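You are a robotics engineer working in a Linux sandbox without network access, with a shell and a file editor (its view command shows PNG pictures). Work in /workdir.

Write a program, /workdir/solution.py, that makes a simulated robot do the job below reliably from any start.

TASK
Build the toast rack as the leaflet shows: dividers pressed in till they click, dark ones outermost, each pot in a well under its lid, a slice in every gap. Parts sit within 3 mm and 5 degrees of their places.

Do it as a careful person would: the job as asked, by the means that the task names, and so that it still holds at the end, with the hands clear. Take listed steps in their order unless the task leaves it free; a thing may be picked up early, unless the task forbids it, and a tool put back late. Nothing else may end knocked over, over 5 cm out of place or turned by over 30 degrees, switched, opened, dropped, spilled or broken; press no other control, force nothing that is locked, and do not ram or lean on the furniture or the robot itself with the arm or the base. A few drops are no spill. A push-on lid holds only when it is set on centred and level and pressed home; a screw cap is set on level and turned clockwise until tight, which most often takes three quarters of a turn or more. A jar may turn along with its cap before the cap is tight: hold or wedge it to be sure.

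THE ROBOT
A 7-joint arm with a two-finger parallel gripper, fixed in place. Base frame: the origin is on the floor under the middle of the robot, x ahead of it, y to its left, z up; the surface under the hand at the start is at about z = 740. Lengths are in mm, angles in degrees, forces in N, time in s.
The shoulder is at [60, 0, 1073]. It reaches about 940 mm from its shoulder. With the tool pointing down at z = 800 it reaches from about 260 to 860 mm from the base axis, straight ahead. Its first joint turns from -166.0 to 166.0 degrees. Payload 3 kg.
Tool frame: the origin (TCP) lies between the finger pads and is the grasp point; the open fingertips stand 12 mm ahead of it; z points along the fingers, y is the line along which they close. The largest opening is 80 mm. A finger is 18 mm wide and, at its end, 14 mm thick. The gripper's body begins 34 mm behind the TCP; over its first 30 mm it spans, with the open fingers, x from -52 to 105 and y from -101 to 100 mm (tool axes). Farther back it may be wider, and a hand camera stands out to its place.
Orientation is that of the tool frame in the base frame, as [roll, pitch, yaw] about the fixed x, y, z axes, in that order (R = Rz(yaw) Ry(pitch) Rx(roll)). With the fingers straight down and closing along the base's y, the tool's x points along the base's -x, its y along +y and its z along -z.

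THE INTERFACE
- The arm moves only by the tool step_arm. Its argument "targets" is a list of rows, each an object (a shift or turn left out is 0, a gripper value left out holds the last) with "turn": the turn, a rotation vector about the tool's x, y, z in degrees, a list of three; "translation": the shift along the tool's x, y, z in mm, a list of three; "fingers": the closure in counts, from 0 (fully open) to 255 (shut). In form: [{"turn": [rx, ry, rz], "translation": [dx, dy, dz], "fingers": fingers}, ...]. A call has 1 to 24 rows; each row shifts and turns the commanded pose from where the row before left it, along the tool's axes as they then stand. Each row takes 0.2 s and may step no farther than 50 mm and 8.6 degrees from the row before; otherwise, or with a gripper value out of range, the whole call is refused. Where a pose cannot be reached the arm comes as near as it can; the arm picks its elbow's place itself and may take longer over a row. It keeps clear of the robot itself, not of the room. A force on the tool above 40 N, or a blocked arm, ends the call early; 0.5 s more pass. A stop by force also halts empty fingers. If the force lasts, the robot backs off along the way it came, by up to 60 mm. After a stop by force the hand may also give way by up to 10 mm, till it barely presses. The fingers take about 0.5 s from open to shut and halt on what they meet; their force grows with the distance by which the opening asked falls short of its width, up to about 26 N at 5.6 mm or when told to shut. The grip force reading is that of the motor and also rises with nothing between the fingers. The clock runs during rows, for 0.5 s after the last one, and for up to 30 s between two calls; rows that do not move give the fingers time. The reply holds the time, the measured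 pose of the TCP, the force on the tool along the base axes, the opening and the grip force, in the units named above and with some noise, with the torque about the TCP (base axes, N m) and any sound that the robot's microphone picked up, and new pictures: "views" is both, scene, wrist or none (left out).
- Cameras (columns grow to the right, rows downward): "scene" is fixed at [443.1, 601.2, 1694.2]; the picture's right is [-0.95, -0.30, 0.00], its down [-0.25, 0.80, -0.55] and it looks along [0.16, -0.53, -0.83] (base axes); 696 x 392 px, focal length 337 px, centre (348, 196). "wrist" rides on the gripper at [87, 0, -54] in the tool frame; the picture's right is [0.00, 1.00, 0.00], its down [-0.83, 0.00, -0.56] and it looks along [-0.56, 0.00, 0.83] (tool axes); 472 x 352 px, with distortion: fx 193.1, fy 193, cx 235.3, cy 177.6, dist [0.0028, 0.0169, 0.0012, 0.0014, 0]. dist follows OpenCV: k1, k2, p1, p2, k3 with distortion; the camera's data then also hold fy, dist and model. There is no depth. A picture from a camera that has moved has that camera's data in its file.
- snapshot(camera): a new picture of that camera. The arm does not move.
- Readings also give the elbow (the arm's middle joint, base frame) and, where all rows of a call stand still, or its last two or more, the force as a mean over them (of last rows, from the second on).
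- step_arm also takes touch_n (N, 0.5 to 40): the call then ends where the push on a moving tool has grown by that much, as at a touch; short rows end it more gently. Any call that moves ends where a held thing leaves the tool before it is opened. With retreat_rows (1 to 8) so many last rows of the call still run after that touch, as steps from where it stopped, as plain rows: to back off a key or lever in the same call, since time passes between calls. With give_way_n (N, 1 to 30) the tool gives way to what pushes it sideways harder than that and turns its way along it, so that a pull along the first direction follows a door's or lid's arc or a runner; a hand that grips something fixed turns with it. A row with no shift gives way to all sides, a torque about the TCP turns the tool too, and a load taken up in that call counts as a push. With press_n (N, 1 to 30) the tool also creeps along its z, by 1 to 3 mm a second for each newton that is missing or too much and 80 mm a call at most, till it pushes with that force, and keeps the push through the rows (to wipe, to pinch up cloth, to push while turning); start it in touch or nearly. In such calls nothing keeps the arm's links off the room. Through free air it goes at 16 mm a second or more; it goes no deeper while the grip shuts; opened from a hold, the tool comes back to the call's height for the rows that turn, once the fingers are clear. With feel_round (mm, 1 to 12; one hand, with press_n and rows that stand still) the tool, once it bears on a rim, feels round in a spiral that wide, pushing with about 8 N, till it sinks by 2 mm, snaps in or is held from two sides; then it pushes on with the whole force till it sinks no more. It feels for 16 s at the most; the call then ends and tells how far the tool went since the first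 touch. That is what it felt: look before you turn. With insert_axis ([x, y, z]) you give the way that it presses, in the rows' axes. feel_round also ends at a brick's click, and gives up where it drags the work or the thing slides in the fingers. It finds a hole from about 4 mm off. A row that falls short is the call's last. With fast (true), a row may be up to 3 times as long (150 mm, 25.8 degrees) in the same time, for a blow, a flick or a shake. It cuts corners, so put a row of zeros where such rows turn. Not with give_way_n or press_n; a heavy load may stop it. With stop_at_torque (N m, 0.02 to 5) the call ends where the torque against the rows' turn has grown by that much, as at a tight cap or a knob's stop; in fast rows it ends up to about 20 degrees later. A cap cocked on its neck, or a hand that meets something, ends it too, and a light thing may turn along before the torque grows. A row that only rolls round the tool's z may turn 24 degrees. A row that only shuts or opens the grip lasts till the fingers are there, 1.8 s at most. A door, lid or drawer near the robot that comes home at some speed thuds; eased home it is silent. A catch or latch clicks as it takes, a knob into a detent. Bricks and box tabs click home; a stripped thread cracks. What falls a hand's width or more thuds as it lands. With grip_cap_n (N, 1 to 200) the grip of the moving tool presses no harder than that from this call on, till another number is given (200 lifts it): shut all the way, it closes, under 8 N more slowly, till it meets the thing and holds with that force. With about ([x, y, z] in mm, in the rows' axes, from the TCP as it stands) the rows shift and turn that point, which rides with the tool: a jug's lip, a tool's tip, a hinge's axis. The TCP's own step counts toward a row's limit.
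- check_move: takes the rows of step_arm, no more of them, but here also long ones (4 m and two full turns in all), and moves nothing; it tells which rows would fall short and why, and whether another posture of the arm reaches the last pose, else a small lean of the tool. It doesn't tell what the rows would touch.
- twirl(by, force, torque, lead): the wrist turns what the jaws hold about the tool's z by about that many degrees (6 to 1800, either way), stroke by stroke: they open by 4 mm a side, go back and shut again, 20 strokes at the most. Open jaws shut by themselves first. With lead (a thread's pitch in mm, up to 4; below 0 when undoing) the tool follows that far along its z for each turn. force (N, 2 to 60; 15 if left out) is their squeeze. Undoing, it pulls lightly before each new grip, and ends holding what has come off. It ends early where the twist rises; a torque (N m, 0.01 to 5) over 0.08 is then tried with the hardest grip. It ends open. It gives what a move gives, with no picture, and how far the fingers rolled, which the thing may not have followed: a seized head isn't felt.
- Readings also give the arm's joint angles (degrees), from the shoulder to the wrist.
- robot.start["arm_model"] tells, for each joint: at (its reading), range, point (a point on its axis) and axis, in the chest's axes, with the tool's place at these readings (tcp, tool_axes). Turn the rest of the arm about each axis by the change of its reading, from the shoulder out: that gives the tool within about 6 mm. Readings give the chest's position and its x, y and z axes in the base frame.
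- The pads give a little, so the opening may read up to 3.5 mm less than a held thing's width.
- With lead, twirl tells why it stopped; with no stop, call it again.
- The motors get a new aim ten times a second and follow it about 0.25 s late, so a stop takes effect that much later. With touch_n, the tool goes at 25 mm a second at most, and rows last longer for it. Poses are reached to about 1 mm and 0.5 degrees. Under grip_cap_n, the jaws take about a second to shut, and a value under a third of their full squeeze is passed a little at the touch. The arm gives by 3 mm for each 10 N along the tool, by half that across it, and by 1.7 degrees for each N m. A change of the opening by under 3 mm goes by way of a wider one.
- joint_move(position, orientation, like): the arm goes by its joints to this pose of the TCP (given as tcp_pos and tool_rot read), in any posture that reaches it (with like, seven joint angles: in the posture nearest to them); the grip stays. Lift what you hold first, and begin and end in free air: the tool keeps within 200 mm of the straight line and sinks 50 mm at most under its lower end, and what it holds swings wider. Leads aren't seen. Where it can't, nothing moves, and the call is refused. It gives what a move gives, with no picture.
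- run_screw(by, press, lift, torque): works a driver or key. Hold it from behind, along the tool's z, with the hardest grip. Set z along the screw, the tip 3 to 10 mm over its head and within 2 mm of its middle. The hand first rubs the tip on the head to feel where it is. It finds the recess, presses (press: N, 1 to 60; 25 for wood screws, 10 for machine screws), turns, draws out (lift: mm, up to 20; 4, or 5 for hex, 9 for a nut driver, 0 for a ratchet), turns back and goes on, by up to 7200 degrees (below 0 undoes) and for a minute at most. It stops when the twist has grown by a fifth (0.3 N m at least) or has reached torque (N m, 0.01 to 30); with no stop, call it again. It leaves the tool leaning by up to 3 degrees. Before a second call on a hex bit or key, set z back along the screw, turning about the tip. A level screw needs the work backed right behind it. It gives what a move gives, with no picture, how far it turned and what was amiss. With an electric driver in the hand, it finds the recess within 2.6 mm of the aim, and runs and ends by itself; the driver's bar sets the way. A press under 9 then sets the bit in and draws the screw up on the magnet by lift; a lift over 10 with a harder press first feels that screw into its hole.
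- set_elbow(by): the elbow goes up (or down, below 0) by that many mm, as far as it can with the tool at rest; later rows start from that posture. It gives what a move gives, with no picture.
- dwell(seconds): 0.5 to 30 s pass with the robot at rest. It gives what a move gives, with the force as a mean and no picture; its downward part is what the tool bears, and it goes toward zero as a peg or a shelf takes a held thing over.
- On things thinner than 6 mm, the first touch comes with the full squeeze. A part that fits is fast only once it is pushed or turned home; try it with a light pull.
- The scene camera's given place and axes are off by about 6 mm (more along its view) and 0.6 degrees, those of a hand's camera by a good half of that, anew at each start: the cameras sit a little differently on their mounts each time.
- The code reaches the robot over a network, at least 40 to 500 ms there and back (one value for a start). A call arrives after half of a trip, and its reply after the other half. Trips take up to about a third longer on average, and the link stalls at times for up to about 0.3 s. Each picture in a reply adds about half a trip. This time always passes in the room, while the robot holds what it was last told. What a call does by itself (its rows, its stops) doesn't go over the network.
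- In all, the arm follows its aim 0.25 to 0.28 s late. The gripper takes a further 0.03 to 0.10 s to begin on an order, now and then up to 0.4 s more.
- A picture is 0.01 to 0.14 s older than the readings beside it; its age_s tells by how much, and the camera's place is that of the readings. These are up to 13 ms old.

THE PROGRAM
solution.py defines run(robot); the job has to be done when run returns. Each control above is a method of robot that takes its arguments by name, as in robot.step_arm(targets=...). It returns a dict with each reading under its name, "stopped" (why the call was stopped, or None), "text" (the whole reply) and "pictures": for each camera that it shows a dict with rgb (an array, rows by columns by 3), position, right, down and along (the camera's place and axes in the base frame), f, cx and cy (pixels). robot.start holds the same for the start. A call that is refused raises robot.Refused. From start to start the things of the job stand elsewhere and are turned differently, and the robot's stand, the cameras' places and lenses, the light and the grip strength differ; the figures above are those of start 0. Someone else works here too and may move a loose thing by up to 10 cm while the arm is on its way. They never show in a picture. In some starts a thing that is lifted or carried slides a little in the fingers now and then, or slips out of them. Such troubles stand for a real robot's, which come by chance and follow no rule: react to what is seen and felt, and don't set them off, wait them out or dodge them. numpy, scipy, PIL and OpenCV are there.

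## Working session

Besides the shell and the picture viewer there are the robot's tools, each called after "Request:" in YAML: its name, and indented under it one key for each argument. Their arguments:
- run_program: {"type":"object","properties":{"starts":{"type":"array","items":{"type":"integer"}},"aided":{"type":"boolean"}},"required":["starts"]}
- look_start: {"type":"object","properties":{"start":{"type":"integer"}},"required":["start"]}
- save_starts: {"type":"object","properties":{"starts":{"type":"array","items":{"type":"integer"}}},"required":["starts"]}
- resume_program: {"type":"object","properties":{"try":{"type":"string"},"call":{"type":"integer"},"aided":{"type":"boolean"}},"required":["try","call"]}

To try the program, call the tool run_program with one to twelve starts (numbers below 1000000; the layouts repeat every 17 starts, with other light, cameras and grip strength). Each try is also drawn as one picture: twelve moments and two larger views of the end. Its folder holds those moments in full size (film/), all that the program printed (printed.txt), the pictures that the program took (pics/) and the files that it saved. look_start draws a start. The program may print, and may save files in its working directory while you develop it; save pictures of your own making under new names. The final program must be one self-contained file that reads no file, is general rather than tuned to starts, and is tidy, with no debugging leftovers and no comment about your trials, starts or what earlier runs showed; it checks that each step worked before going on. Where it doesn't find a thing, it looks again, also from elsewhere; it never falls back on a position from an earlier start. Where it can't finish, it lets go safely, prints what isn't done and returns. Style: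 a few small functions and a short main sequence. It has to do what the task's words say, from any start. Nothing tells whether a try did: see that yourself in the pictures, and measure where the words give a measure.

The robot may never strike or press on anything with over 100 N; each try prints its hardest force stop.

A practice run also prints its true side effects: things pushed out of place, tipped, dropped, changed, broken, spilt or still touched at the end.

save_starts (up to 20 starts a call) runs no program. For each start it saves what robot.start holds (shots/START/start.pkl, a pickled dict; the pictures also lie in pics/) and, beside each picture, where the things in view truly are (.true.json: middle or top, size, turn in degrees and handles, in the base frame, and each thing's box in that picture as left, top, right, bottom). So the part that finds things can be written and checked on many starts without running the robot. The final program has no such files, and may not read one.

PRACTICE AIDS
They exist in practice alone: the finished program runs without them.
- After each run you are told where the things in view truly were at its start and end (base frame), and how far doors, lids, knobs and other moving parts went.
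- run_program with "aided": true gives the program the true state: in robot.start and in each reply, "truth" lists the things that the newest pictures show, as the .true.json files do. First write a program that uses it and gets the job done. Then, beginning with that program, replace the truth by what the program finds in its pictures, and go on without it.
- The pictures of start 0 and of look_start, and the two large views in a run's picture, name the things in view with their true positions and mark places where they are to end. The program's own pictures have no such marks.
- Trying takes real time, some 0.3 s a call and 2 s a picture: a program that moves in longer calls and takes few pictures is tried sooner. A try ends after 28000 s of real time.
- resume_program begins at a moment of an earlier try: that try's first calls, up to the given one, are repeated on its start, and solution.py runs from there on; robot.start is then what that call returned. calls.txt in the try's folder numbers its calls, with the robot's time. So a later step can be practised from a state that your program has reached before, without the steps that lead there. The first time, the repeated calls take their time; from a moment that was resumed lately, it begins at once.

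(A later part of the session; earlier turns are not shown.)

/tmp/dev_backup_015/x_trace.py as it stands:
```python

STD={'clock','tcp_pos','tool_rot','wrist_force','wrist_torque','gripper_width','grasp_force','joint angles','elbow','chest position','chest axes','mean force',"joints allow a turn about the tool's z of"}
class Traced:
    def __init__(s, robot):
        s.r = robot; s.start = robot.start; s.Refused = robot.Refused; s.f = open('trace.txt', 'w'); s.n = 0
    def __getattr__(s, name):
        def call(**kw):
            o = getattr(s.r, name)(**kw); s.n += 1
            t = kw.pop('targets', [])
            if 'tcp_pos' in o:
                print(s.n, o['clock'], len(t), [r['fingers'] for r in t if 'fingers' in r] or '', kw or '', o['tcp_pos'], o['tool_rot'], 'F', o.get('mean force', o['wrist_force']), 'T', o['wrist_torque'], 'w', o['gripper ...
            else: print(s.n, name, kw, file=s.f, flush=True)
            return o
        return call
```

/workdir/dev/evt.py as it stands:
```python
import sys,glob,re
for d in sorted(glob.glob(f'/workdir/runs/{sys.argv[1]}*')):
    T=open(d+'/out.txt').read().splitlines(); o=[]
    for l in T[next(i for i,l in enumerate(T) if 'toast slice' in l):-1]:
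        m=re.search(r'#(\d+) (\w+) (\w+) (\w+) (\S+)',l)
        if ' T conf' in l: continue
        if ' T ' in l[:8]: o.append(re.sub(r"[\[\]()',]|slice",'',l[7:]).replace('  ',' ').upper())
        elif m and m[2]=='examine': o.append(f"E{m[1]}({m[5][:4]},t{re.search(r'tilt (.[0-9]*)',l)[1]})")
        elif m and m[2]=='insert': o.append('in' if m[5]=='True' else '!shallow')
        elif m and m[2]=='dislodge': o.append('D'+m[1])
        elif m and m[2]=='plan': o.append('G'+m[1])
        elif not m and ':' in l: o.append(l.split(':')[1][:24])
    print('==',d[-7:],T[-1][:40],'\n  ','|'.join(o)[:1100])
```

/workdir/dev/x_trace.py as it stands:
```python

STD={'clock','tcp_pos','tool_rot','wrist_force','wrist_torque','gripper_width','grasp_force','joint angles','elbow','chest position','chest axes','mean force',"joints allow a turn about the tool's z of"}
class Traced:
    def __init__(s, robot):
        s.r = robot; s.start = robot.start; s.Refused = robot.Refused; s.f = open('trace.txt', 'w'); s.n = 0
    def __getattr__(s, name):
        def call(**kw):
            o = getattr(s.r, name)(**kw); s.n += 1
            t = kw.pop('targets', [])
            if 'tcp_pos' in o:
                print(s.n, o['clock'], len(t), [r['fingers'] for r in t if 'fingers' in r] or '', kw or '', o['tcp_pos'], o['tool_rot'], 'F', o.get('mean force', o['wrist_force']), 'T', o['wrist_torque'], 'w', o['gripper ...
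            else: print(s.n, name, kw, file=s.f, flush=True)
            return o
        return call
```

Request:
run_program:
  starts: [10,11,3,27]
  aided: true

```text
start 10: the program ran to its end; ended at 1587 s after 714 calls; force stops 0; side effects: none; picture: runs/024_start10/film.png
truly, at the start (base frame, mm): marble base middle [598.0, -233.0, 753.0], turned 179.0 degrees; jam pot middle [482.0, 163.0, 769.0], turned -147.0 degrees; jam pot lid middle [551.0, 296.0, 754.0], turned 154.0 degrees; honey pot middle [493.0, 76.0, 771.0], turned -171.0 degrees; honey pot lid middle [730.0, -50.0, 754.0], turned -99.0 degrees; toast slice middle [604.0, -480.0, 804.0], turned -13.0 degrees; toast slice middle [596.0, -515.0, 804.0], turned -13.0 degrees; toast slice middle [588.0, -550.0, 804.0], turned -13.0 degrees; toast slice middle [579.0, -585.0, 804.0], turned -13.0 degrees; toast slice middle [571.0, -620.0, 804.0], turned -13.0 degrees; toast slice middle [563.0, -655.0, 804.0], turned -13.0 degrees; end divider middle [665.0, 156.0, 789.0], turned -90.0 degrees; rack divider middle [665.0, 228.0, 789.0], turned -90.0 degrees; rack divider middle [665.0, 192.0, 789.0], turned -90.0 degrees; rack divider middle [665.0, 120.0, 789.0], turned -90.0 degrees; rack divider middle [665.0, 48.0, 789.0], turned -90.0 degrees
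truly, at the end (base frame, mm): marble base middle [597.0, -233.0, 753.0], turned 178.0 degrees; jam pot middle [748.0, -237.0, 776.0], turned 165.0 degrees; jam pot lid middle [748.0, -237.0, 807.0], turned 108.0 degrees; honey pot middle [447.0, -228.0, 776.0], turned 159.0 degrees; honey pot lid middle [446.0, -228.0, 807.0], turned -122.0 degrees; toast slice middle [508.0, -230.0, 818.0], turned -92.0 degrees; toast slice middle [687.0, -235.0, 818.0], turned -91.0 degrees; toast slice middle [543.0, -231.0, 818.0], turned -92.0 degrees; toast slice middle [651.0, -233.0, 818.0], turned -92.0 degrees; toast slice middle [582.0, -232.0, 819.0], turned -91.0 degrees; toast slice middle [613.0, -234.0, 818.0], turned -91.0 degrees; end divider middle [705.0, -235.0, 791.0], turned 179.0 degrees; rack divider middle [669.0, -234.0, 791.0], turned 178.0 degrees; rack divider middle [633.0, -234.0, 791.0], turned 178.0 degrees; rack divider middle [597.0, -233.0, 791.0], turned 179.0 degrees; rack divider middle [561.0, -232.0, 791.0], turned 178.0 degrees

start 11: the program ran to its end; ended at 962 s after 496 calls; force stops 1, the hardest at 40 N; side effects: none; picture: runs/024_start11/film.png
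truly, at the start (base frame, mm): marble base middle [681.0, -44.0, 753.0], turned -1.0 degrees; jam pot middle [567.0, 402.0, 764.0], turned 101.0 degrees; jam pot lid middle [628.0, 264.0, 764.0], turned -4.0 degrees; honey pot middle [852.0, 191.0, 764.0], turned 160.0 degrees; honey pot lid middle [671.0, 426.0, 754.0], turned -83.0 degrees; toast slice middle [699.0, -329.0, 804.0], turned 2.0 degrees; toast slice middle [701.0, -365.0, 804.0], turned 2.0 degrees; toast slice middle [702.0, -401.0, 804.0], turned 2.0 degrees; toast slice middle [704.0, -437.0, 804.0], turned 2.0 degrees; toast slice middle [705.0, -473.0, 804.0], turned 2.0 degrees; toast slice middle [707.0, -509.0, 804.0], turned 2.0 degrees; end divider middle [765.0, 306.0, 789.0], turned -90.0 degrees; rack divider middle [765.0, 378.0, 789.0], turned -90.0 degrees; rack divider middle [765.0, 342.0, 789.0], turned -90.0 degrees; rack divider middle [765.0, 270.0, 789.0], turned -90.0 degrees; rack divider middle [765.0, 198.0, 789.0], turned -90.0 degrees
truly, at the end (base frame, mm): marble base middle [680.0, -44.0, 753.0], turned -1.0 degrees; jam pot lid middle [529.0, -41.0, 807.0], turned -32.0 degrees; honey pot middle [832.0, -46.0, 776.0], turned 138.0 degrees; honey pot lid middle [832.0, -45.0, 807.0], turned -124.0 degrees; toast slice middle [591.0, -42.0, 818.0], turned -91.0 degrees; toast slice middle [627.0, -43.0, 818.0], turned -91.0 degrees; toast slice middle [770.0, -45.0, 818.0], turned -91.0 degrees; toast slice middle [663.0, -44.0, 818.0], turned -91.0 degrees; toast slice middle [734.0, -44.0, 818.0], turned -91.0 degrees; toast slice middle [697.0, -42.0, 818.0], turned 89.0 degrees; end divider middle [788.0, -45.0, 791.0], turned -1.0 degrees; rack divider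 middle [752.0, -45.0, 791.0], turned -1.0 degrees; rack divider middle [716.0, -44.0, 791.0], turned -1.0 degrees; rack divider middle [680.0, -44.0, 791.0], turned -1.0 degrees; rack divider middle [644.0, -43.0, 791.0], turned -1.0 degrees; rack divider middle [608.0, -43.0, 791.0], turned -1.0 degrees

start 3: the program ran to its end; ended at 1327 s after 622 calls; force stops 0; side effects: none; picture: runs/024_start3/film.png
truly, at the start (base frame, mm): marble base middle [488.0, -163.0, 753.0], turned -133.0 degrees; jam pot middle [462.0, 245.0, 764.0], turned -33.0 degrees; jam pot lid middle [591.0, 375.0, 754.0], turned 41.0 degrees; honey pot middle [709.0, -84.0, 764.0], turned 88.0 degrees; honey pot lid middle [750.0, 9.0, 754.0], turned -73.0 degrees; toast slice middle [530.0, -435.0, 804.0], turned 7.0 degrees; toast slice middle [534.0, -470.0, 804.0], turned 7.0 degrees; toast slice middle [539.0, -506.0, 804.0], turned 7.0 degrees; toast slice middle [543.0, -542.0, 804.0], turned 7.0 degrees; toast slice middle [547.0, -578.0, 804.0], turned 7.0 degrees; toast slice middle [551.0, -613.0, 804.0], turned 7.0 degrees; end divider middle [665.0, 206.0, 789.0], turned -90.0 degrees; rack divider middle [665.0, 278.0, 789.0], turned -90.0 degrees; rack divider middle [665.0, 242.0, 789.0], turned -90.0 degrees; rack divider middle [665.0, 170.0, 789.0], turned -90.0 degrees; rack divider middle [665.0, 98.0, 789.0], turned -90.0 degrees
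truly, at the end (base frame, mm): marble base middle [487.0, -163.0, 753.0], turned -133.0 degrees; jam pot middle [590.0, -53.0, 776.0], turned -40.0 degrees; jam pot lid middle [591.0, -53.0, 807.0], turned 20.0 degrees; honey pot middle [384.0, -273.0, 776.0], turned 130.0 degrees; honey pot lid middle [384.0, -273.0, 807.0], turned -59.0 degrees; toast slice middle [549.0, -98.0, 818.0], turned -43.0 degrees; toast slice middle [524.0, -124.0, 818.0], turned -43.0 degrees; toast slice middle [501.0, -149.0, 818.0], turned -43.0 degrees; toast slice middle [475.0, -177.0, 818.0], turned -43.0 degrees; toast slice middle [450.0, -203.0, 818.0], turned -43.0 degrees; toast slice middle [426.0, -229.0, 818.0], turned -43.0 degrees; rack divider middle [487.0, -163.0, 791.0], turned -133.0 degrees; rack divider middle [463.0, -189.0, 791.0], turned -133.0 degrees; rack divider middle [438.0, -216.0, 791.0], turned -133.0 degrees; end divider middle [413.0, -242.0, 791.0], turned -133.0 degrees; ribbed bread board middle [541.0, -524.0, 758.0], turned -83.0 degrees

start 27: the program ran to its end; ended at 1118 s after 558 calls; force stops 0; side effects: none; picture: runs/024_start27/film.png
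truly, at the start (base frame, mm): marble base middle [598.0, -233.0, 753.0], turned 178.0 degrees; jam pot middle [482.0, 163.0, 769.0], turned -147.0 degrees; jam pot lid middle [551.0, 296.0, 754.0], turned 154.0 degrees; honey pot middle [493.0, 76.0, 771.0], turned -171.0 degrees; honey pot lid middle [730.0, -50.0, 754.0], turned -99.0 degrees; toast slice middle [604.0, -480.0, 804.0], turned -13.0 degrees; toast slice middle [596.0, -515.0, 804.0], turned -13.0 degrees; toast slice middle [587.0, -550.0, 804.0], turned -13.0 degrees; toast slice middle [579.0, -585.0, 804.0], turned -13.0 degrees; toast slice middle [571.0, -620.0, 804.0], turned -13.0 degrees; toast slice middle [563.0, -655.0, 804.0], turned -13.0 degrees; end divider middle [665.0, 156.0, 789.0], turned -90.0 degrees; rack divider middle [665.0, 228.0, 789.0], turned -90.0 degrees; rack divider middle [665.0, 192.0, 789.0], turned -90.0 degrees; rack divider middle [665.0, 120.0, 789.0], turned -90.0 degrees; rack divider middle [665.0, 48.0, 789.0], turned -90.0 degrees
truly, at the end (base frame, mm): marble base middle [598.0, -233.0, 753.0], turned 179.0 degrees; jam pot middle [750.0, -237.0, 776.0], turned 174.0 degrees; jam pot lid middle [749.0, -236.0, 807.0], turned 107.0 degrees; honey pot middle [446.0, -230.0, 776.0], turned 172.0 degrees; honey pot lid middle [447.0, -229.0, 807.0], turned -128.0 degrees; toast slice middle [508.0, -229.0, 818.0], turned -92.0 degrees; toast slice middle [688.0, -235.0, 818.0], turned -92.0 degrees; toast slice middle [542.0, -232.0, 818.0], turned -92.0 degrees; toast slice middle [652.0, -235.0, 818.0], turned -92.0 degrees; toast slice middle [580.0, -231.0, 818.0], turned -92.0 degrees; toast slice middle [616.0, -232.0, 818.0], turned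 -92.0 degrees; end divider middle [705.0, -235.0, 791.0], turned 178.0 degrees; rack divider middle [669.0, -234.0, 791.0], turned 178.0 degrees; rack divider middle [633.0, -233.0, 791.0], turned 178.0 degrees; rack divider middle [598.0, -233.0, 791.0], turned 178.0 degrees; rack divider middle [562.0, -232.0, 791.0], turned 178.0 degrees
```

```bash
cd /workdir/dev; python3 evt.py 024 2>&1 | head -150; grep "passed its limit" ../runs/024_start11/trace.txt | head
```

```text
== start10 Not in place: toast slice 
   G114|in|G122|in|G130|in|G138|in|G146|OFFSET 60|in|E154(1.00,t2)|in|G168|OFFSET 0|in|E186(1.00,t4)|STRAIGHTEN 18 -3.6|E193(1.00,t1)|in|E207(1.00,t0)|INSPECT 18|E230(1.00,t0)|INSPECT |TIP 18 -1|TIP -18 1|INSPECT -18 18|E269(1.00,t7)|STRAIGHTEN -18 7.1|E276(1.00,t3)| the fingers met somethi|E284(1.00,t1)|in|E297(1.00,t1)|in|E310(1.00,t8)|STRAIGHTEN 18 7.5|E317(1.00,t5)|in|INSPECT -54|E347(1.00,t7)|STRAIGHTEN -54 -6.4|E354(1.00,t0)| the fingers met somethi|E362(1.00,t1)|in|INSPECT -18
== start11 The toast rack is built. 
   G115|OFFSET 60|in|E123(0.75,t14)|E130(1.00,t1)|in|G144|in|G152|in|G160|in|G168|in|G176|OFFSET 90|in|E187(1.00,t1)|in|INSPECT |TIP 18 1|TIP 90 -1|INSPECT 
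== start27 The toast rack is built. 
   G115|in|G123|in|G131|OFFSET 240|in|E139(1.00,t1)|in|E153(1.00,t0)|in|G167|in|G175|OFFSET 60|in|E186(1.00,t1)|in|G200|in|INSPECT |TIP 90 -1|TIP -54 1|INSPECT -54|E250(1.00,t7)|STRAIGHTEN -54 6.5|E257(1.00,t1)|in|INSPECT 
== _start3 The toast rack is built. 
   G120|in|G128|OFFSET 60|in|E136(1.00,t1)|in|E150(1.00,t1)|in|G164|OFFSET 60|in|E172(1.00,t1)|in|G186|in|G194|in|G202|in|INSPECT |TIP 54 1|TIP -54 -1|INSPECT 
481 931.4 14  {'press_n': 2} [648.6, -43.5, 883.4] [180.0, 0.0, 179.2] F [0.0, 0.3, -0.9] T [-0.02, -0.02, 0.01] w 0.1 0.1 ['stops so far: 1, the hardest at 40 N', 'stopped in row 11: the force on the tool passed its limit at 40 N (the readings are from after the stop); the commanded pose is no'] J [-15.3, 22.5, 11.3, 118.5, -6.7, 39.6, 1.1]
```

```bash
cd /workdir/dev; cat tipbuild.sh; cat evt.py; cat build.sh; ls; ls ../runs | tail -30
```

```text
cd /workdir/dev; bash build.sh final; (cat final.py x_trace.py; echo "DROPS = []; SEED = 0; ONLY = range(17)"; cat x_dev.py x_tip.py x_quiet.py) > ../solution.py
import sys,glob,re
for d in sorted(glob.glob(f'/workdir/runs/{sys.argv[1]}*')):
    T=open(d+'/out.txt').read().splitlines(); o=[]
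    for l in T[next(i for i,l in enumerate(T) if 'toast slice' in l):-1]:
        m=re.search(r'#(\d+) (\w+) (\w+) (\w+) (\S+)',l)
        if ' T conf' in l: continue
        if ' T ' in l[:8]: o.append(re.sub(r"[\[\]()',]|slice",'',l[7:]).replace('  ',' ').upper())
        elif m and m[2]=='examine': o.append(f"E{m[1]}({m[5][:4]},t{re.search(r'tilt (.[0-9]*)',l)[1]})")
        elif m and m[2]=='insert': o.append('in' if m[5]=='True' else '!shallow')
        elif m and m[2]=='dislodge': o.append('D'+m[1])
        elif m and m[2]=='plan': o.append('G'+m[1])
        elif not m and ':' in l: o.append(l.split(':')[1][:24])
    print('==',d[-7:],T[-1][:40],'\n  ','|'.join(o)[:1100])
cd /workdir/dev; cat p_head.py p_shape.py p_kit.py p_view.py p_search.py p_arm.py p_scene.py p_look.py p_job.py > final.py
if [ "$1" = final ]; then cp final.py ../solution.py; else (cat final.py x_trace.py; echo "DROPS = ${1:-[]}; SEED = ${2:-0}; ONLY = ${3:-range(17)}"; cat x_dev.py x_quiet.py) > ../solution.py; fi; wc -l final.py
base0.py
build.sh
e1.py
e10.py
e11.py
e12.py
e13.py
e9.py
ed.py
endA.png
endB.png
ev.py
ev2.py
evt.py
exs.py
final.py
final_019.py
final_020.py
final_021.py
leaf.pkl
lib.py
lib2.py
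lidchk.py
meas.py
mounts.pkl
nogo.png
old_arm.py
p_arm.py
p_head.py
p_job.py
p_kit.py
p_look.py
p_scene.py
p_search.py
p_shape.py
p_view.py
par.sh
reg.py
slchk.py
t1.py
t2.py
t3.py
t4.py
t5.py
t6.py
tail.png
tipbuild.sh
tools.py
u1.py
u10.py
u11.py
u12.py
u13.py
u14.py
u2.py
u3.py
u4.py
u5.py
u6.py
u7.py
u8.py
u9.py
unused.py
whites.pkl
x_aided.py
x_dev.py
x_hand.py
x_quiet.py
x_tip.py
x_trace.py
021_start1006
021_start1007
021_start1008
021_start1009
021_start1010
021_start1011
021_start1012
021_start1013
021_start1014
021_start1016
021_start1018
021_start1019
022_start2006
022_start2007
022_start2008
022_start2010
022_start2014
022_start2016
022_start2018
022_start2020
022_start2021
022_start2027
023_start10
023_start15
023_start16
023_start4
024_start10
024_start11
024_start27
024_start3
```

```bash
cd /workdir/dev; cat p_head.py p_kit.py p_job.py
```

```text
"""Builds the toast rack: light dividers, dark dividers, pots, lids, toast.

Lengths are in mm and angles in degrees; poses are 4 x 4 matrices in the base frame.
Plates (dividers, slices), their rows and the marble base share one convention:
x runs along a plate, y along the row, z up.
"""
from contextlib import suppress
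from dataclasses import dataclass
from itertools import product

import cv2
import numpy as np
from scipy import ndimage
from scipy.spatial import ConvexHull
from scipy.spatial.transform import Rotation

# The kit.
TABLE_Z = 740.0
PITCH = 36.0
WELL_Y, WELL_DEPTH = 151.0, 14.0
LID_SEAT, SLICE_HEIGHT = 41.0, 105.0

UP = np.array([0.0, 0.0, 1.0])
RANDOM = np.random.default_rng(0)

# Slack of a fit, along and about x, y and z.
FREE = (20, 20, 20, 20, 20, 20)
FLAT = (20, 20, 0, 0, 0, 10)
NUDGE = (4, 4, 0, 0, 0, 2)

# Scores from which the pictures count as showing a thing.
GLIMPSED, HOLDER_SEEN, PLAIN = 0.15, 0.22, 0.85

# Close looks: the camera's heading and lean, and its distance.
THREE_SIDES = (-65, 5, 210), (0, 22, 210), (65, 5, 210)
LOW_SIDES = (-35, -20, 220), (35, -20, 220), (130, -10, 220)
ALL_ROUND = (-80, 10, 230), (0, -15, 250), (0, 30, 200), (90, 10, 230), (170, 0, 230)

REGRIP_COST = 40

# The robot.
UPPER_ARM, FOREARM, FOREARM_KINK = 326.6, 392.8, 12.1
WRIST_BEHIND_TCP, WRIST_OFFSET = 207.0, 88.0
CAMERA_IN_TOOL = np.array([87.0, 0.0, -54.0])
SIGHT_IN_TOOL = np.array([-0.45, 0.0, 0.893])
SAFE_Z = TABLE_Z + 160


class Trouble(Exception):
    """A step did not work."""


class Missing(Trouble):
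    """A part is nowhere to be seen."""


# ---------------------------------------------------------------- geometry

def shift(x=0.0, y=0.0, z=0.0):
    pose = np.eye(4)
    pose[:3, 3] = x, y, z
    return pose


def turn(x=0.0, y=0.0, z=0.0):
    pose = np.eye(4)
    pose[:3, :3] = cv2.Rodrigues(np.radians([x, y, z]))[0]
    return pose


def turn_of(pose):
    return Rotation.from_matrix(pose[:3, :3]).as_rotvec(degrees=True)


def share_of(pose, share):
    return shift(*share * pose[:3, 3]) @ turn(*share * turn_of(pose))


def between(first, second):
    """The second pose in the frame of the first."""
    return np.linalg.solve(first, second)


def carry(pose, points):
    return np.asarray(points, float) @ pose[:3, :3].T + pose[:3, 3]


def moved_to(pose, position):
    return shift(*(position - pose[:3, 3])) @ pose


def bearing(vector):
    return np.degrees(np.arctan2(vector[1], vector[0]))


def wrap(angle, low=-180.0):
    return (angle - low) % 360 + low


def unit(vectors):
    return vectors / (np.linalg.norm(vectors, axis=-1, keepdims=True) + 1e-12)


def hand_down(heading, lean=0.0):
    """Fingers down, camera facing the heading; a positive lean raises the camera."""
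    return turn(z=heading) @ turn(y=180 + lean)


# ---------------------------------------------------------------- the kit

@dataclass
class Grip:
    """A tool pose in the frame of a part."""
    pose: np.ndarray
    width: float
    opening: float
    cost: float


@dataclass(eq=False)
class Kind:
    name: str
    shape: Shape
    depth: float = 0  # how far it enters its seat
    tolerance: tuple = (4.5, 5)  # how far off and how tilted it may look when it is well seated
    play: tuple = (5.5, 5)  # the same when it is in its seat at all
    clear: float = 0.7  # the score from which it counts as found
    squeeze: float = 25
    spins: tuple = (0,)  # turns about z that leave it the same
    falls: tuple = ()  # attitudes in which it may be found
    rests: tuple = ()  # attitudes in which it may be set down for a new grip, each with its cost
    grips: tuple = ()

    def add_grips(self, width, opening, axes, points):
        """Grips from all round the y of the axes, at points given as x, y, z and cost."""
        skin = self.shape.skin
        for (*point, cost), heading, lean in product(points, (0, 180), range(-180, 180, 10)):
            pose = shift(*point) @ axes @ hand_down(heading, lean)
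            if carry(np.linalg.inv(pose), skin)[:, 2].min() > -31:
                self.grips += (Grip(pose, width, opening, cost),)


ROUND, UPRIGHT = tuple(range(0, 360, 15)), np.eye(4)

BASE = Kind("base", union(prism(oblong(120, 374), -26, 0), *(mouth(oblong(50, 8, y=y), 0) for y in places(7)),
                          *(mouth(arc(25.3, y=y), 0) for y in (-WELL_Y, WELL_Y))))
COMB = Kind("comb", union(prism(oblong(210, 260, x=-54.5), -24, -14), prism(oblong(90, 256), -14, 0)))
BOARD = Kind("board", union(prism(oblong(139, 250), -12, 0),
                            *(prism(oblong(117, 17, y=y), 0, 23.5) for y in places(7))))
LEAFLET = Kind("leaflet", prism(oblong(4, 420, x=2), 0, 322).at(turn(y=35)))

DIVIDER = Kind("divider", union(plate(83, 83, 61.5, 11.5, 14, 29.5), prism(oblong(49, 7.5), -12, 0)),
               depth=12, clear=0.5, squeeze=200, falls=(UPRIGHT, *[turn(x=90), turn(x=-90)] * 3),
               rests=((turn(x=90), 0), (turn(x=-90), 0), (turn(y=-90), 10), (turn(y=90), 16)))
DIVIDER.add_grips(11.5, 22, UPRIGHT, [(0, 0, 50, 0), (-5, 0, 63, 8), (-25, 0, 48, 8), (22, 0, 43, 8), (-30, 0, 25, 12),
                                      (30, 0, 25, 12), (-42, 0, 20, 15), (42, 0, 20, 15), (0, 0, 8, 12)])
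DIVIDER.add_grips(73.5, 80, turn(x=90), [(-6, y, 24.75, abs(y) / 3) for y in (0, -5, 5, -8, 8, -10.2, 10.2, -13, 13)])
DIVIDER_CREST = lattice(range(-20, 11, 5), [0], [61.5])

SLICE = Kind("slice", plate(99, 104, SLICE_HEIGHT, 14.5, 16, 16), depth=62, tolerance=(2.6, 2.5), play=(8, 11),
             clear=0.5, squeeze=20, spins=(0, 180), falls=(UPRIGHT, turn(x=90)),
             rests=((UPRIGHT, 0), (turn(y=-90), 10), (turn(y=90), 10)))
SLICE.add_grips(15.5, 23, UPRIGHT, [(0, 0, 95, 0), (0, 0, 99, 3), (0, 0, 104, 8), (-38, 0, 88, 10), (38, 0, 88, 10),
                                    (-42, 0, 50, 14), (42, 0, 50, 14)])

POT = Kind("pot", union(prism(arc(23.8), 0, 48), mouth(arc(20.7), 48)), depth=WELL_DEPTH, spins=ROUND,
           falls=(UPRIGHT, turn(y=90)), rests=((UPRIGHT, 0), (turn(y=90), 10), (turn(y=-90), 10)))
POT.add_grips(48, 68, UPRIGHT, [(0, 0, 45, 0), (0, 0, 36, 4), (0, 0, 24, 5), (0, 0, 10, 5),
                                (8, 0, 36, 7), (8, 0, 20, 7)])
POT.add_grips(48, 56, UPRIGHT, [(0, 0, 45, 5), (0, 0, 36, 9), (8, 0, 36, 12)])
POT.add_grips(48, 62, turn(x=90), [(20, 0, 24, 10)])

LID = Kind("lid", union(prism(arc(24.8), 7.5, 10.5), prism(arc(8, angles=range(0, 360, 30)), 14.5, 27.5),
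                        unseen(prism(arc(19), 0, 7.5))), depth=7, spins=ROUND,
           falls=(UPRIGHT, UPRIGHT, turn(y=137), turn(y=180)),
           rests=((UPRIGHT, 0), (turn(y=25), 3), (turn(y=50), 8), (turn(y=137), 5)))
LID.add_grips(15.5, 36, UPRIGHT, [(0, 0, 27.5, 0)])
LID.grips = tuple(grip for grip in LID.grips if grip.pose[2, 2] < 0.1)
LID.add_grips(49.6, 64, UPRIGHT, [(0, 0, 9, 15), (7, 0, 9, 17), (0, 0, 3, 17)])


# ---------------------------------------------------------------- planning

def hand_costs(scene, part, tools, openings):
    """How awkward or tight each tool pose is at the part; infinite where the hand does not fit."""
    costs = (scene.arm.strain(tools) + scene.arm.strain(shift(z=55) @ tools)) / 2 + 12 * (1 + tools[..., 2, 2])
    for margin, penalty, with_fingers in (7.5, np.inf, False), (-1.5, np.inf, True), (1.5, 3, True), (7.5, 2, True):
        ground = scene.ground(margin, part)
        for opening in set(openings):
            chosen = np.isfinite(costs) & np.equal(openings, opening)
            gaps = headroom(tools[chosen], finger_points(opening) if with_fingers else HAND_BODY, ground)
            costs[chosen] += np.where(gaps < (0.5 if with_fingers else 2.5), penalty, 0)
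    return costs


def grip_costs(scene, part, poses, rolls=UPRIGHT):
    """A table over the part's poses and its grips: the tool poses and their costs."""
    grips = part.kind.grips
    tools = (poses[:, None] @ np.array([grip.pose for grip in grips]) @ rolls).reshape(-1, len(grips), 4, 4)
    return tools, hand_costs(scene, part, tools, [grip.opening for grip in grips]) + [grip.cost / 2 for grip in grips]


def free_spots(scene, part):
    """Open places on the table at three distances from the robot, each with a cost for its crowding."""
    grounds = [scene.ground(margin, part) for margin in (40, 70, 100, 130)]
    for radius in (440, 520, 600):
        ring = np.array([scene.arm.polar(scene.heading + side, radius, TABLE_Z)[:3, 3] for side in range(-70, 71, 3)])
        crowding = sum(ground(ring) > TABLE_Z + 1 for ground in grounds) + 6 * ramp(inside(scene.table, ring), 130, 30)
        best = np.argmin(crowding + np.linalg.norm(ring - part.middle, axis=1) / 500)
        yield ring[best], crowding[best] ** 3


def resting_places(scene, part):
    """Poses in which the part may be set down for a new grip, and their costs."""
    options = list(product(free_spots(scene, part), ROUND, part.kind.rests))
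    poses = np.array([shift(*place) @ turn(z=z) @ rest @ shift(*-part.kind.shape.middle)
                      for (place, _), z, (rest, _) in options])
    poses[:, 2, 3] -= headroom(poses, part.kind.shape.skin, lambda _: TABLE_Z)
    return poses, np.array([REGRIP_COST + crowding + risk for (_, crowding), _, (_, risk) in options])


def plan(scene, part):
    """The first move on the cheapest way to the seat: the grip, the tool's pose and the part's goal, or None."""
    kind, leaning = part.kind, abs(part.pose[2, :3]).max() < 0.999
    rolls = np.array([0, -12, 12, -24, 24] if leaning else [0])
    spins = np.array([turn(z=z) for z in kind.spins])
    picks, taking = grip_costs(scene, part, part.pose @ spins, np.array([[[turn(x=roll)]] for roll in rolls]))
    taking += np.repeat(abs(rolls) / 2, len(spins))[:, None]
    goals = scene.base.pose @ part.seat @ spins
    slants = [np.degrees(np.arccos(-grip.pose[2, 2])) * 0.4 if grip.width == kind.grips[0].width else np.inf
              for grip in kind.grips]
    placing = seating = grip_costs(scene, part, goals)[1] + slants
    if (taking.min(0) + seating.min(0)).min() > REGRIP_COST:
        rests, stops = resting_places(scene, part)
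        goals, resting = np.vstack([goals, rests]), grip_costs(scene, part, rests)[1]
        for _ in range(3):
            placing = np.vstack([seating, resting + (stops + (resting + placing.min(0)).min(1))[:, None]])
    costs = taking.min(0) + placing.min(0)
    best = costs.argmin()
    if np.isfinite(costs[best]):
        return kind.grips[best], picks[taking[:, best].argmin(), best], goals[placing[:, best].argmin()]
    return None


def slides(scene, part):
    """A choice of shifts that may bring a part to where it can be gripped, each with its cost."""
    shape, skin, below = part.kind.shape, part.kind.shape.skin, scene.ground(-1.5, part)
    steps = np.array([length * turn(z=heading)[:3, 0] for heading, length in product(ROUND, (40, 70, 100, 140))])
    tracks = carry(part.pose, skin) + np.linspace(0, steps, 15)[:, :, None]
    climbs = (below(tracks) - tracks[..., 2]).max(2).clip(0)
    ends = np.array([shift(*step) for step in steps]) @ squared(shape, part.pose)
    steps[:, 2] = -headroom(ends, skin, below)
    ends[:, 2, 3] += steps[:, 2]
    uneven, brink = np.ptp(below(tracks[-1]), axis=1) > 1, ramp(inside(scene.table, tracks[-1]).min(1), 60, 0)
    costs = (3 * (climbs.max(0) - climbs[0]) + np.linalg.norm(steps, axis=1) / 30 + 8 * uneven + 50 * brink
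             + grip_costs(scene, part, ends)[1].min(1).clip(max=25))
    return [(costs[i], steps[i]) for i in np.argsort(costs + RANDOM.uniform(0, 12, len(costs)))[:10]]


def contacts(scene, part, slide):
    """Ways for the shut fingers to push the part from behind or drag it from above: cost, pose, shift and which."""
    ahead, skin, tips = unit(slide * [1, 1, 0]), carry(part.pose, part.kind.shape.skin), finger_points(0)
    reach = (skin - part.middle) @ ahead
    hands = np.array([hand_down(heading, lean) for heading, lean in product(ROUND, (0, -15, 15, -30, 30))])
    for offset, dragging in (reach.min() - 20, False), (0, True), (reach.max() / 2, True):
        tools = shift(*part.middle + offset * ahead) @ hands
        stroke = slide if dragging else slide * [1, 1, 0] + 8 * ahead
        track = np.array([[shift(*share * stroke)] for share in np.linspace(0, 1, 8)])
        if dragging:
            tools[:, 2, 3] -= headroom(tools, tips, relief(part.kind.shape.at(part.pose).solids, 0))
        else:
            ground = scene.ground(1.5, part)
            tools[:, 2, 3] += 3 - np.min([headroom(stage, tips, ground) for stage in track @ tools], axis=0)
        costs = hand_costs(scene, part, track @ tools, [0]).max(0)
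        costs += 5 if dragging else np.where(tools[:, 2, 3] - 8 < skin[reach < reach.min() + 15, 2].max(), 0, np.inf)
        yield costs.min(), tools[costs.argmin()], stroke, dragging


# ---------------------------------------------------------------- handling

def clear_of(part, tool):
    """The tool pose drawn back, upward along the fingers' faces, until the fingertips are over the part."""
    back = unit(UP - tool[2, 1] * tool[:3, 1])
    height = ((carry(part.pose, part.kind.shape.skin) - tool[:3, 3]) @ back).max()
    return shift(*back * (height + 32)) @ tool


def pick_up(scene, part, grip, tool, wary):
    arm = scene.arm
    arm.set_fingers(grip.opening)
    travel(scene, clear_of(part, tool))
    if wary and not confirm(scene, part, [scene.picture()]):
        raise Trouble("it is not where it was")
    arm.settle(clear_of(part, tool), 1.2)
    if not arm.move(tool, step=5, touch_n=4) and np.linalg.norm(between(tool, arm.pose)[:3, 3]) > 3:
        raise Trouble("the fingers met something on the way down")
    arm.settle(tool, 1.0)
    arm.set_fingers(0, grip_cap_n=part.kind.squeeze)
    if abs(arm.opening + 1 - grip.width) > 4.5:
        arm.set_fingers(grip.opening)
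        raise Trouble("the fingers did not close on it")
    part.place, part.holder = shift(*between(arm.pose, tool)[:3, 3] * [1, 0, 1]) @ np.linalg.inv(grip.pose), arm
    part.trail, arm.held_width = (part.pose,), arm.opening


def check_hold(scene, part, view):
    """Corrects the part's place in the hand if it is seen to have slid. A plate's height is left to touch."""
    is_round, shape, solids = part.kind.spins is ROUND, part.kind.shape.at(part.place), scene.solids(part)
    slack = (0.3, 0.3, 5, 0.3, 3, 0.3) if is_round else (3, 0.3, 5, 0.3, 0, 0.3)
    seen = fit(shape, scene.arm.pose, [view], solids, slack)
    if part.kind is DIVIDER and scorer(shape, part.colour, [view], solids, 1)(seen[None])[0] < GLIMPSED / 2:
        raise Trouble("it has slid too far in the fingers")
    slide = between(part.pose, seen @ part.place)
    slide = slide if is_round else shift(slide[0, 3])
    if np.linalg.norm(slide[:3, 3]) > (2.5 if is_round else 2):
        part.place = part.place @ slide


def bring(scene, part, goal):
    """Carries the part to a little over its goal; gives a picture from there."""
    travel(scene, shift(z=part.kind.depth + 18) @ goal @ np.linalg.inv(part.place), low_way)
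    view = scene.picture()
    check_hold(scene, part, view)
    return view


def hold_at(arm, part, pose):
    tool = pose @ np.linalg.inv(part.place)
    arm.move(tool, step=10)
    arm.settle(tool, 0.6, part.place[:3, 3])


def enter(scene, part, seat):
    """Feels for the seat's mouth round where the pictures put it; tells whether the part went in."""
    arm, clicks = scene.arm, scene.arm.clicks
    for x, y in (0, 0), (2, 0), (-2, 0), (0, 2), (0, -2), (4, 0), (-4, 0):
        hold_at(arm, part, scene.base.pose @ seat @ shift(x, y, part.kind.depth + 3))
        if arm.lift(-7.5, step=1.5, rest=3, touch_n=12) and arm.push < 5.5 or arm.clicks > clicks:
            return True
        early = between(scene.base.pose @ seat, part.pose)[2, 3] - part.kind.depth
        part.place = part.place @ shift(z=-early * (early > 2))
        arm.move(shift(z=4) @ arm.pose)
    return False


def press_in(arm, part, home):
    """Presses a divider or a lid home, giving way sideways. A lid has some play and is then centred."""
    arm.relax()
    arm.lift(home[2, 3] - 4 - arm.aim[2, 3], step=2, rest=3, touch_n=15)
    arm.move(arm.pose)
    arm.relax()
    if part.kind is LID:
        arm.settle(shift(z=arm.pose[2, 3] - home[2, 3]) @ home, 0.8, part.place[:3, 3])


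def stand_in(arm, part, home):
    """Lowers a pot or a slice until it stands. Nothing guides a slice, so it is lowered again if it drifts."""
    for _ in range(3):
        if part.kind is SLICE and arm.lift(home[2, 3] + 9 - arm.aim[2, 3], step=5, touch_n=4):
            hold_at(arm, part, shift(z=9) @ home @ part.place)
        arm.lift(home[2, 3] - 8 - arm.aim[2, 3], step=1, touch_n=2.5)
        *drift, short = between(home @ part.place, part.pose)[:3, 3]
        if part.kind is POT or short > 4 or np.hypot(*drift) < 1.1:
            break
    if short > 4:
        arm.relax()
        arm.lift(home[2, 3] - 8 - arm.aim[2, 3], step=1, touch_n=5)


def lower(scene, part, seat):
    """Takes the part down from the seat's mouth; tells whether it got there."""
    arm, home = scene.arm, scene.base.pose @ seat @ np.linalg.inv(part.place)
    if part.kind in (DIVIDER, LID):
        press_in(arm, part, home)
    else:
        stand_in(arm, part, home)
    return arm.pose[2, 3] - home[2, 3] < part.kind.depth / 2


def insert(scene, part, seat):
    """Sets the held part into its seat; tells whether it went down far enough."""
    arm, base = scene.arm, scene.base
    view = bring(scene, part, base.pose @ seat)
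    landmarks = [base] + [other for other in scene.parts if other.holder is base]
    unmoved = any(confirm(scene, thing, [view]) for thing in landmarks)
    if unmoved and enter(scene, part, seat) and lower(scene, part, seat):
        return True
    find_holder(scene, base, look_round(scene, base.middle))
    if arm.wound_up():
        arm.unwind()
    bring(scene, part, base.pose @ seat)
    if not enter(scene, part, seat):
        raise Trouble("it does not go in")
    return lower(scene, part, seat)


def set_down(scene, part, goal):
    bring(scene, part, goal)
    hold_at(scene.arm, part, shift(z=9) @ goal)
    scene.arm.lift(-16, step=1, touch_n=2)


def release(scene, part, opening):
    part.set_loose()
    scene.arm.set_fingers(opening)
    scene.arm.move(clear_of(part, scene.arm.aim), step=12, rest=1)


def press(scene, tool, force):
    """Brings the shut fingers down to a pose, or until they push with that force."""
    scene.arm.set_fingers(0, grip_cap_n=25)
    travel(scene, shift(z=35) @ tool)
    scene.arm.move(tool, step=2, touch_n=force)


def click_home(scene):
    """Presses the dividers in the base, the newest first, until a click has been heard for each."""
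    seated = [divider for divider in scene.dividers if divider.holder is scene.base]
    for divider in reversed(seated):
        if scene.arm.clicks < len(seated):
            press(scene, divider.pose @ shift(*DIVIDER_CREST.mean(0) - 8 * UP) @ hand_down(0), 18)
    if scene.arm.clicks < len(seated):
        print("The dividers are pressed down, but one click was not heard.")
    scene.arm.clicks = len(seated)


def dislodge(scene, part):
    """Slides a part that cannot be gripped where it lies into the open."""
    arm = scene.arm
    options = [(cost + effort + RANDOM.uniform(0, 6), *contact)
               for cost, slide in slides(scene, part) for effort, *contact in contacts(scene, part, slide)]
    cost, tool, slide, dragging = min(options, key=lambda option: option[0])
    if np.isinf(cost):
        raise Trouble("the hand cannot get at it")
    press(scene, shift(z=-12 * dragging) @ tool, 3)
    if dragging:
        arm.send([{}] * 6, press_n=4)
    arm.move(shift(*slide[:2]) @ arm.aim, step=3, **{"press_n" if dragging else "touch_n": 4})
    part.place, part.holder = shift(*slide) @ part.pose, None
    part.set_loose()


def straighten(scene, part):
    """Draws the top of a leaning slice back over its foot, with the shut fingers."""
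    arm, top, foot = scene.arm, carry(part.pose, SLICE_HEIGHT * UP), part.pose[:3, 3]
    tools = np.array([moved_to(scene.base.pose @ hand_down(heading), top + 6 * UP) for heading in range(0, 360, 90)])
    press(scene, tools[arm.strain(tools).argmin()], 2)
    arm.move(shift(*(foot - top)[:2]) @ arm.aim, step=1.5, press_n=2)
    part.place = squared(part.kind.shape, part.pose)


def plan_in_gap(scene, part, off):
    """The move for a slice that stands off its gap's middle: a shallow grip that shares the room on both sides."""
    seat, angles = scene.base.pose @ part.seat, lattice((0, 180), (0, -15, 15))
    hands = np.array([shift(z=SLICE_HEIGHT - 3) @ hand_down(*pair) for pair in angles])
    hand = hands[np.argmin(scene.arm.strain(seat @ hands) + abs(angles[:, 1]) / 3)]
    return Grip(hand, SLICE.grips[0].width, 21.5, 0), seat @ shift(off[0, 3], off[1, 3] / 2) @ hand, seat


def advance(scene, part, wary):
    """Takes the part to its seat, or one move nearer to that."""
    off = between(scene.base.pose @ part.seat, part.pose)
    in_gap = part.kind is SLICE and np.linalg.norm(off[:3, 3]) < 12
    if in_gap and abs(off[1, 2]) * SLICE_HEIGHT > 4:
        straighten(scene, part)
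        return
    move = plan_in_gap(scene, part, off) if in_gap else plan(scene, part)
    if not move:
        dislodge(scene, part)
        return
    grip, tool, goal = move
    pick_up(scene, part, grip, tool, wary)
    seat = between(scene.base.pose, goal)
    if not np.allclose(seat[:3, 3], part.seat[:3, 3], atol=1):
        set_down(scene, part, goal)
        release(scene, part, grip.opening)
        return
    deep_enough = insert(scene, part, seat)
    release(scene, part, grip.opening)
    part.place, part.holder, views = part.seat, scene.base, [scene.picture()]
    if not (deep_enough and confirm(scene, part, views, part.kind.tolerance[0])):
        part.set_loose()
    confirm(scene, scene.base, views)


def let_go(scene, part):
    """Ends a move that went wrong: what is still held is set down, on a free spot if the arm gets there."""
    arm = scene.arm
    with suppress(Trouble):
        if arm.held_width:
            place, _ = min(free_spots(scene, part), key=lambda option: option[1])
            travel(scene, shift(*(place - part.middle)[:2]) @ arm.aim, low_way)
    with suppress(Trouble):
        if arm.held_width:
            arm.lift(TABLE_Z - arm.aim[2, 3], step=5, touch_n=3)
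            release(scene, part, arm.opening + 9)
    if part.holder is arm:
        part.set_loose()
    arm.rise()


def install(scene, part):
    """Works on a part until it sits in the base, looking afresh after every move and every mishap."""
    mishaps = 0
    for _ in range(24):
        try:
            if part.holder and mishaps:
                find_holder(scene, part.holder, look_round(scene, part.middle))
            if not part.holder or mishaps > 2:
                find(scene, part)
            if part.holder is not scene.base:
                advance(scene, part, wary=mishaps % 2 == 0)
            if part.holder is scene.base:
                if part.kind is not SLICE:
                    click_home(scene)
                return
        except Missing:
            raise
        except Trouble as trouble:
            print(f"{part}: {trouble}")
            mishaps += 1
            let_go(scene, part)
    raise Trouble(f"the {part} cannot be brought to its place")


def inspect(scene):
    """Looks over the finished rack; gives the lids and slices that no longer show in their places."""
    base, views = scene.base.pose, []
    for y, side in (-70, 0), (70, 0), (70, 180), (-70, 180):
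        views += look(scene, carry(base, [0, y, 60]), bearing(base[:3, 0]) + side, 10, 220)
    moved = [part for part in scene.lids + scene.slices
             if not confirm(scene, part, views, part.kind.tolerance[0] + 0.4)]
    for part in moved:
        part.set_loose()
    return moved


def run(robot):
    scene = Scene(Arm(robot))
    try:
        survey(scene)
        waiting = scene.parts
        for _ in range(4):
            for part in waiting:
                install(scene, part)
            waiting = inspect(scene)
            if not waiting:
                break
    except Trouble as trouble:
        print(trouble)
    with suppress(Trouble):
        scene.arm.lift(max(0, SAFE_Z + 80 - scene.arm.aim[2, 3]))
    left = [str(part) for part in scene.parts if part.holder is not scene.base]
    print("Not in place: " + ", ".join(left) if left else "The toast rack is built.")
```

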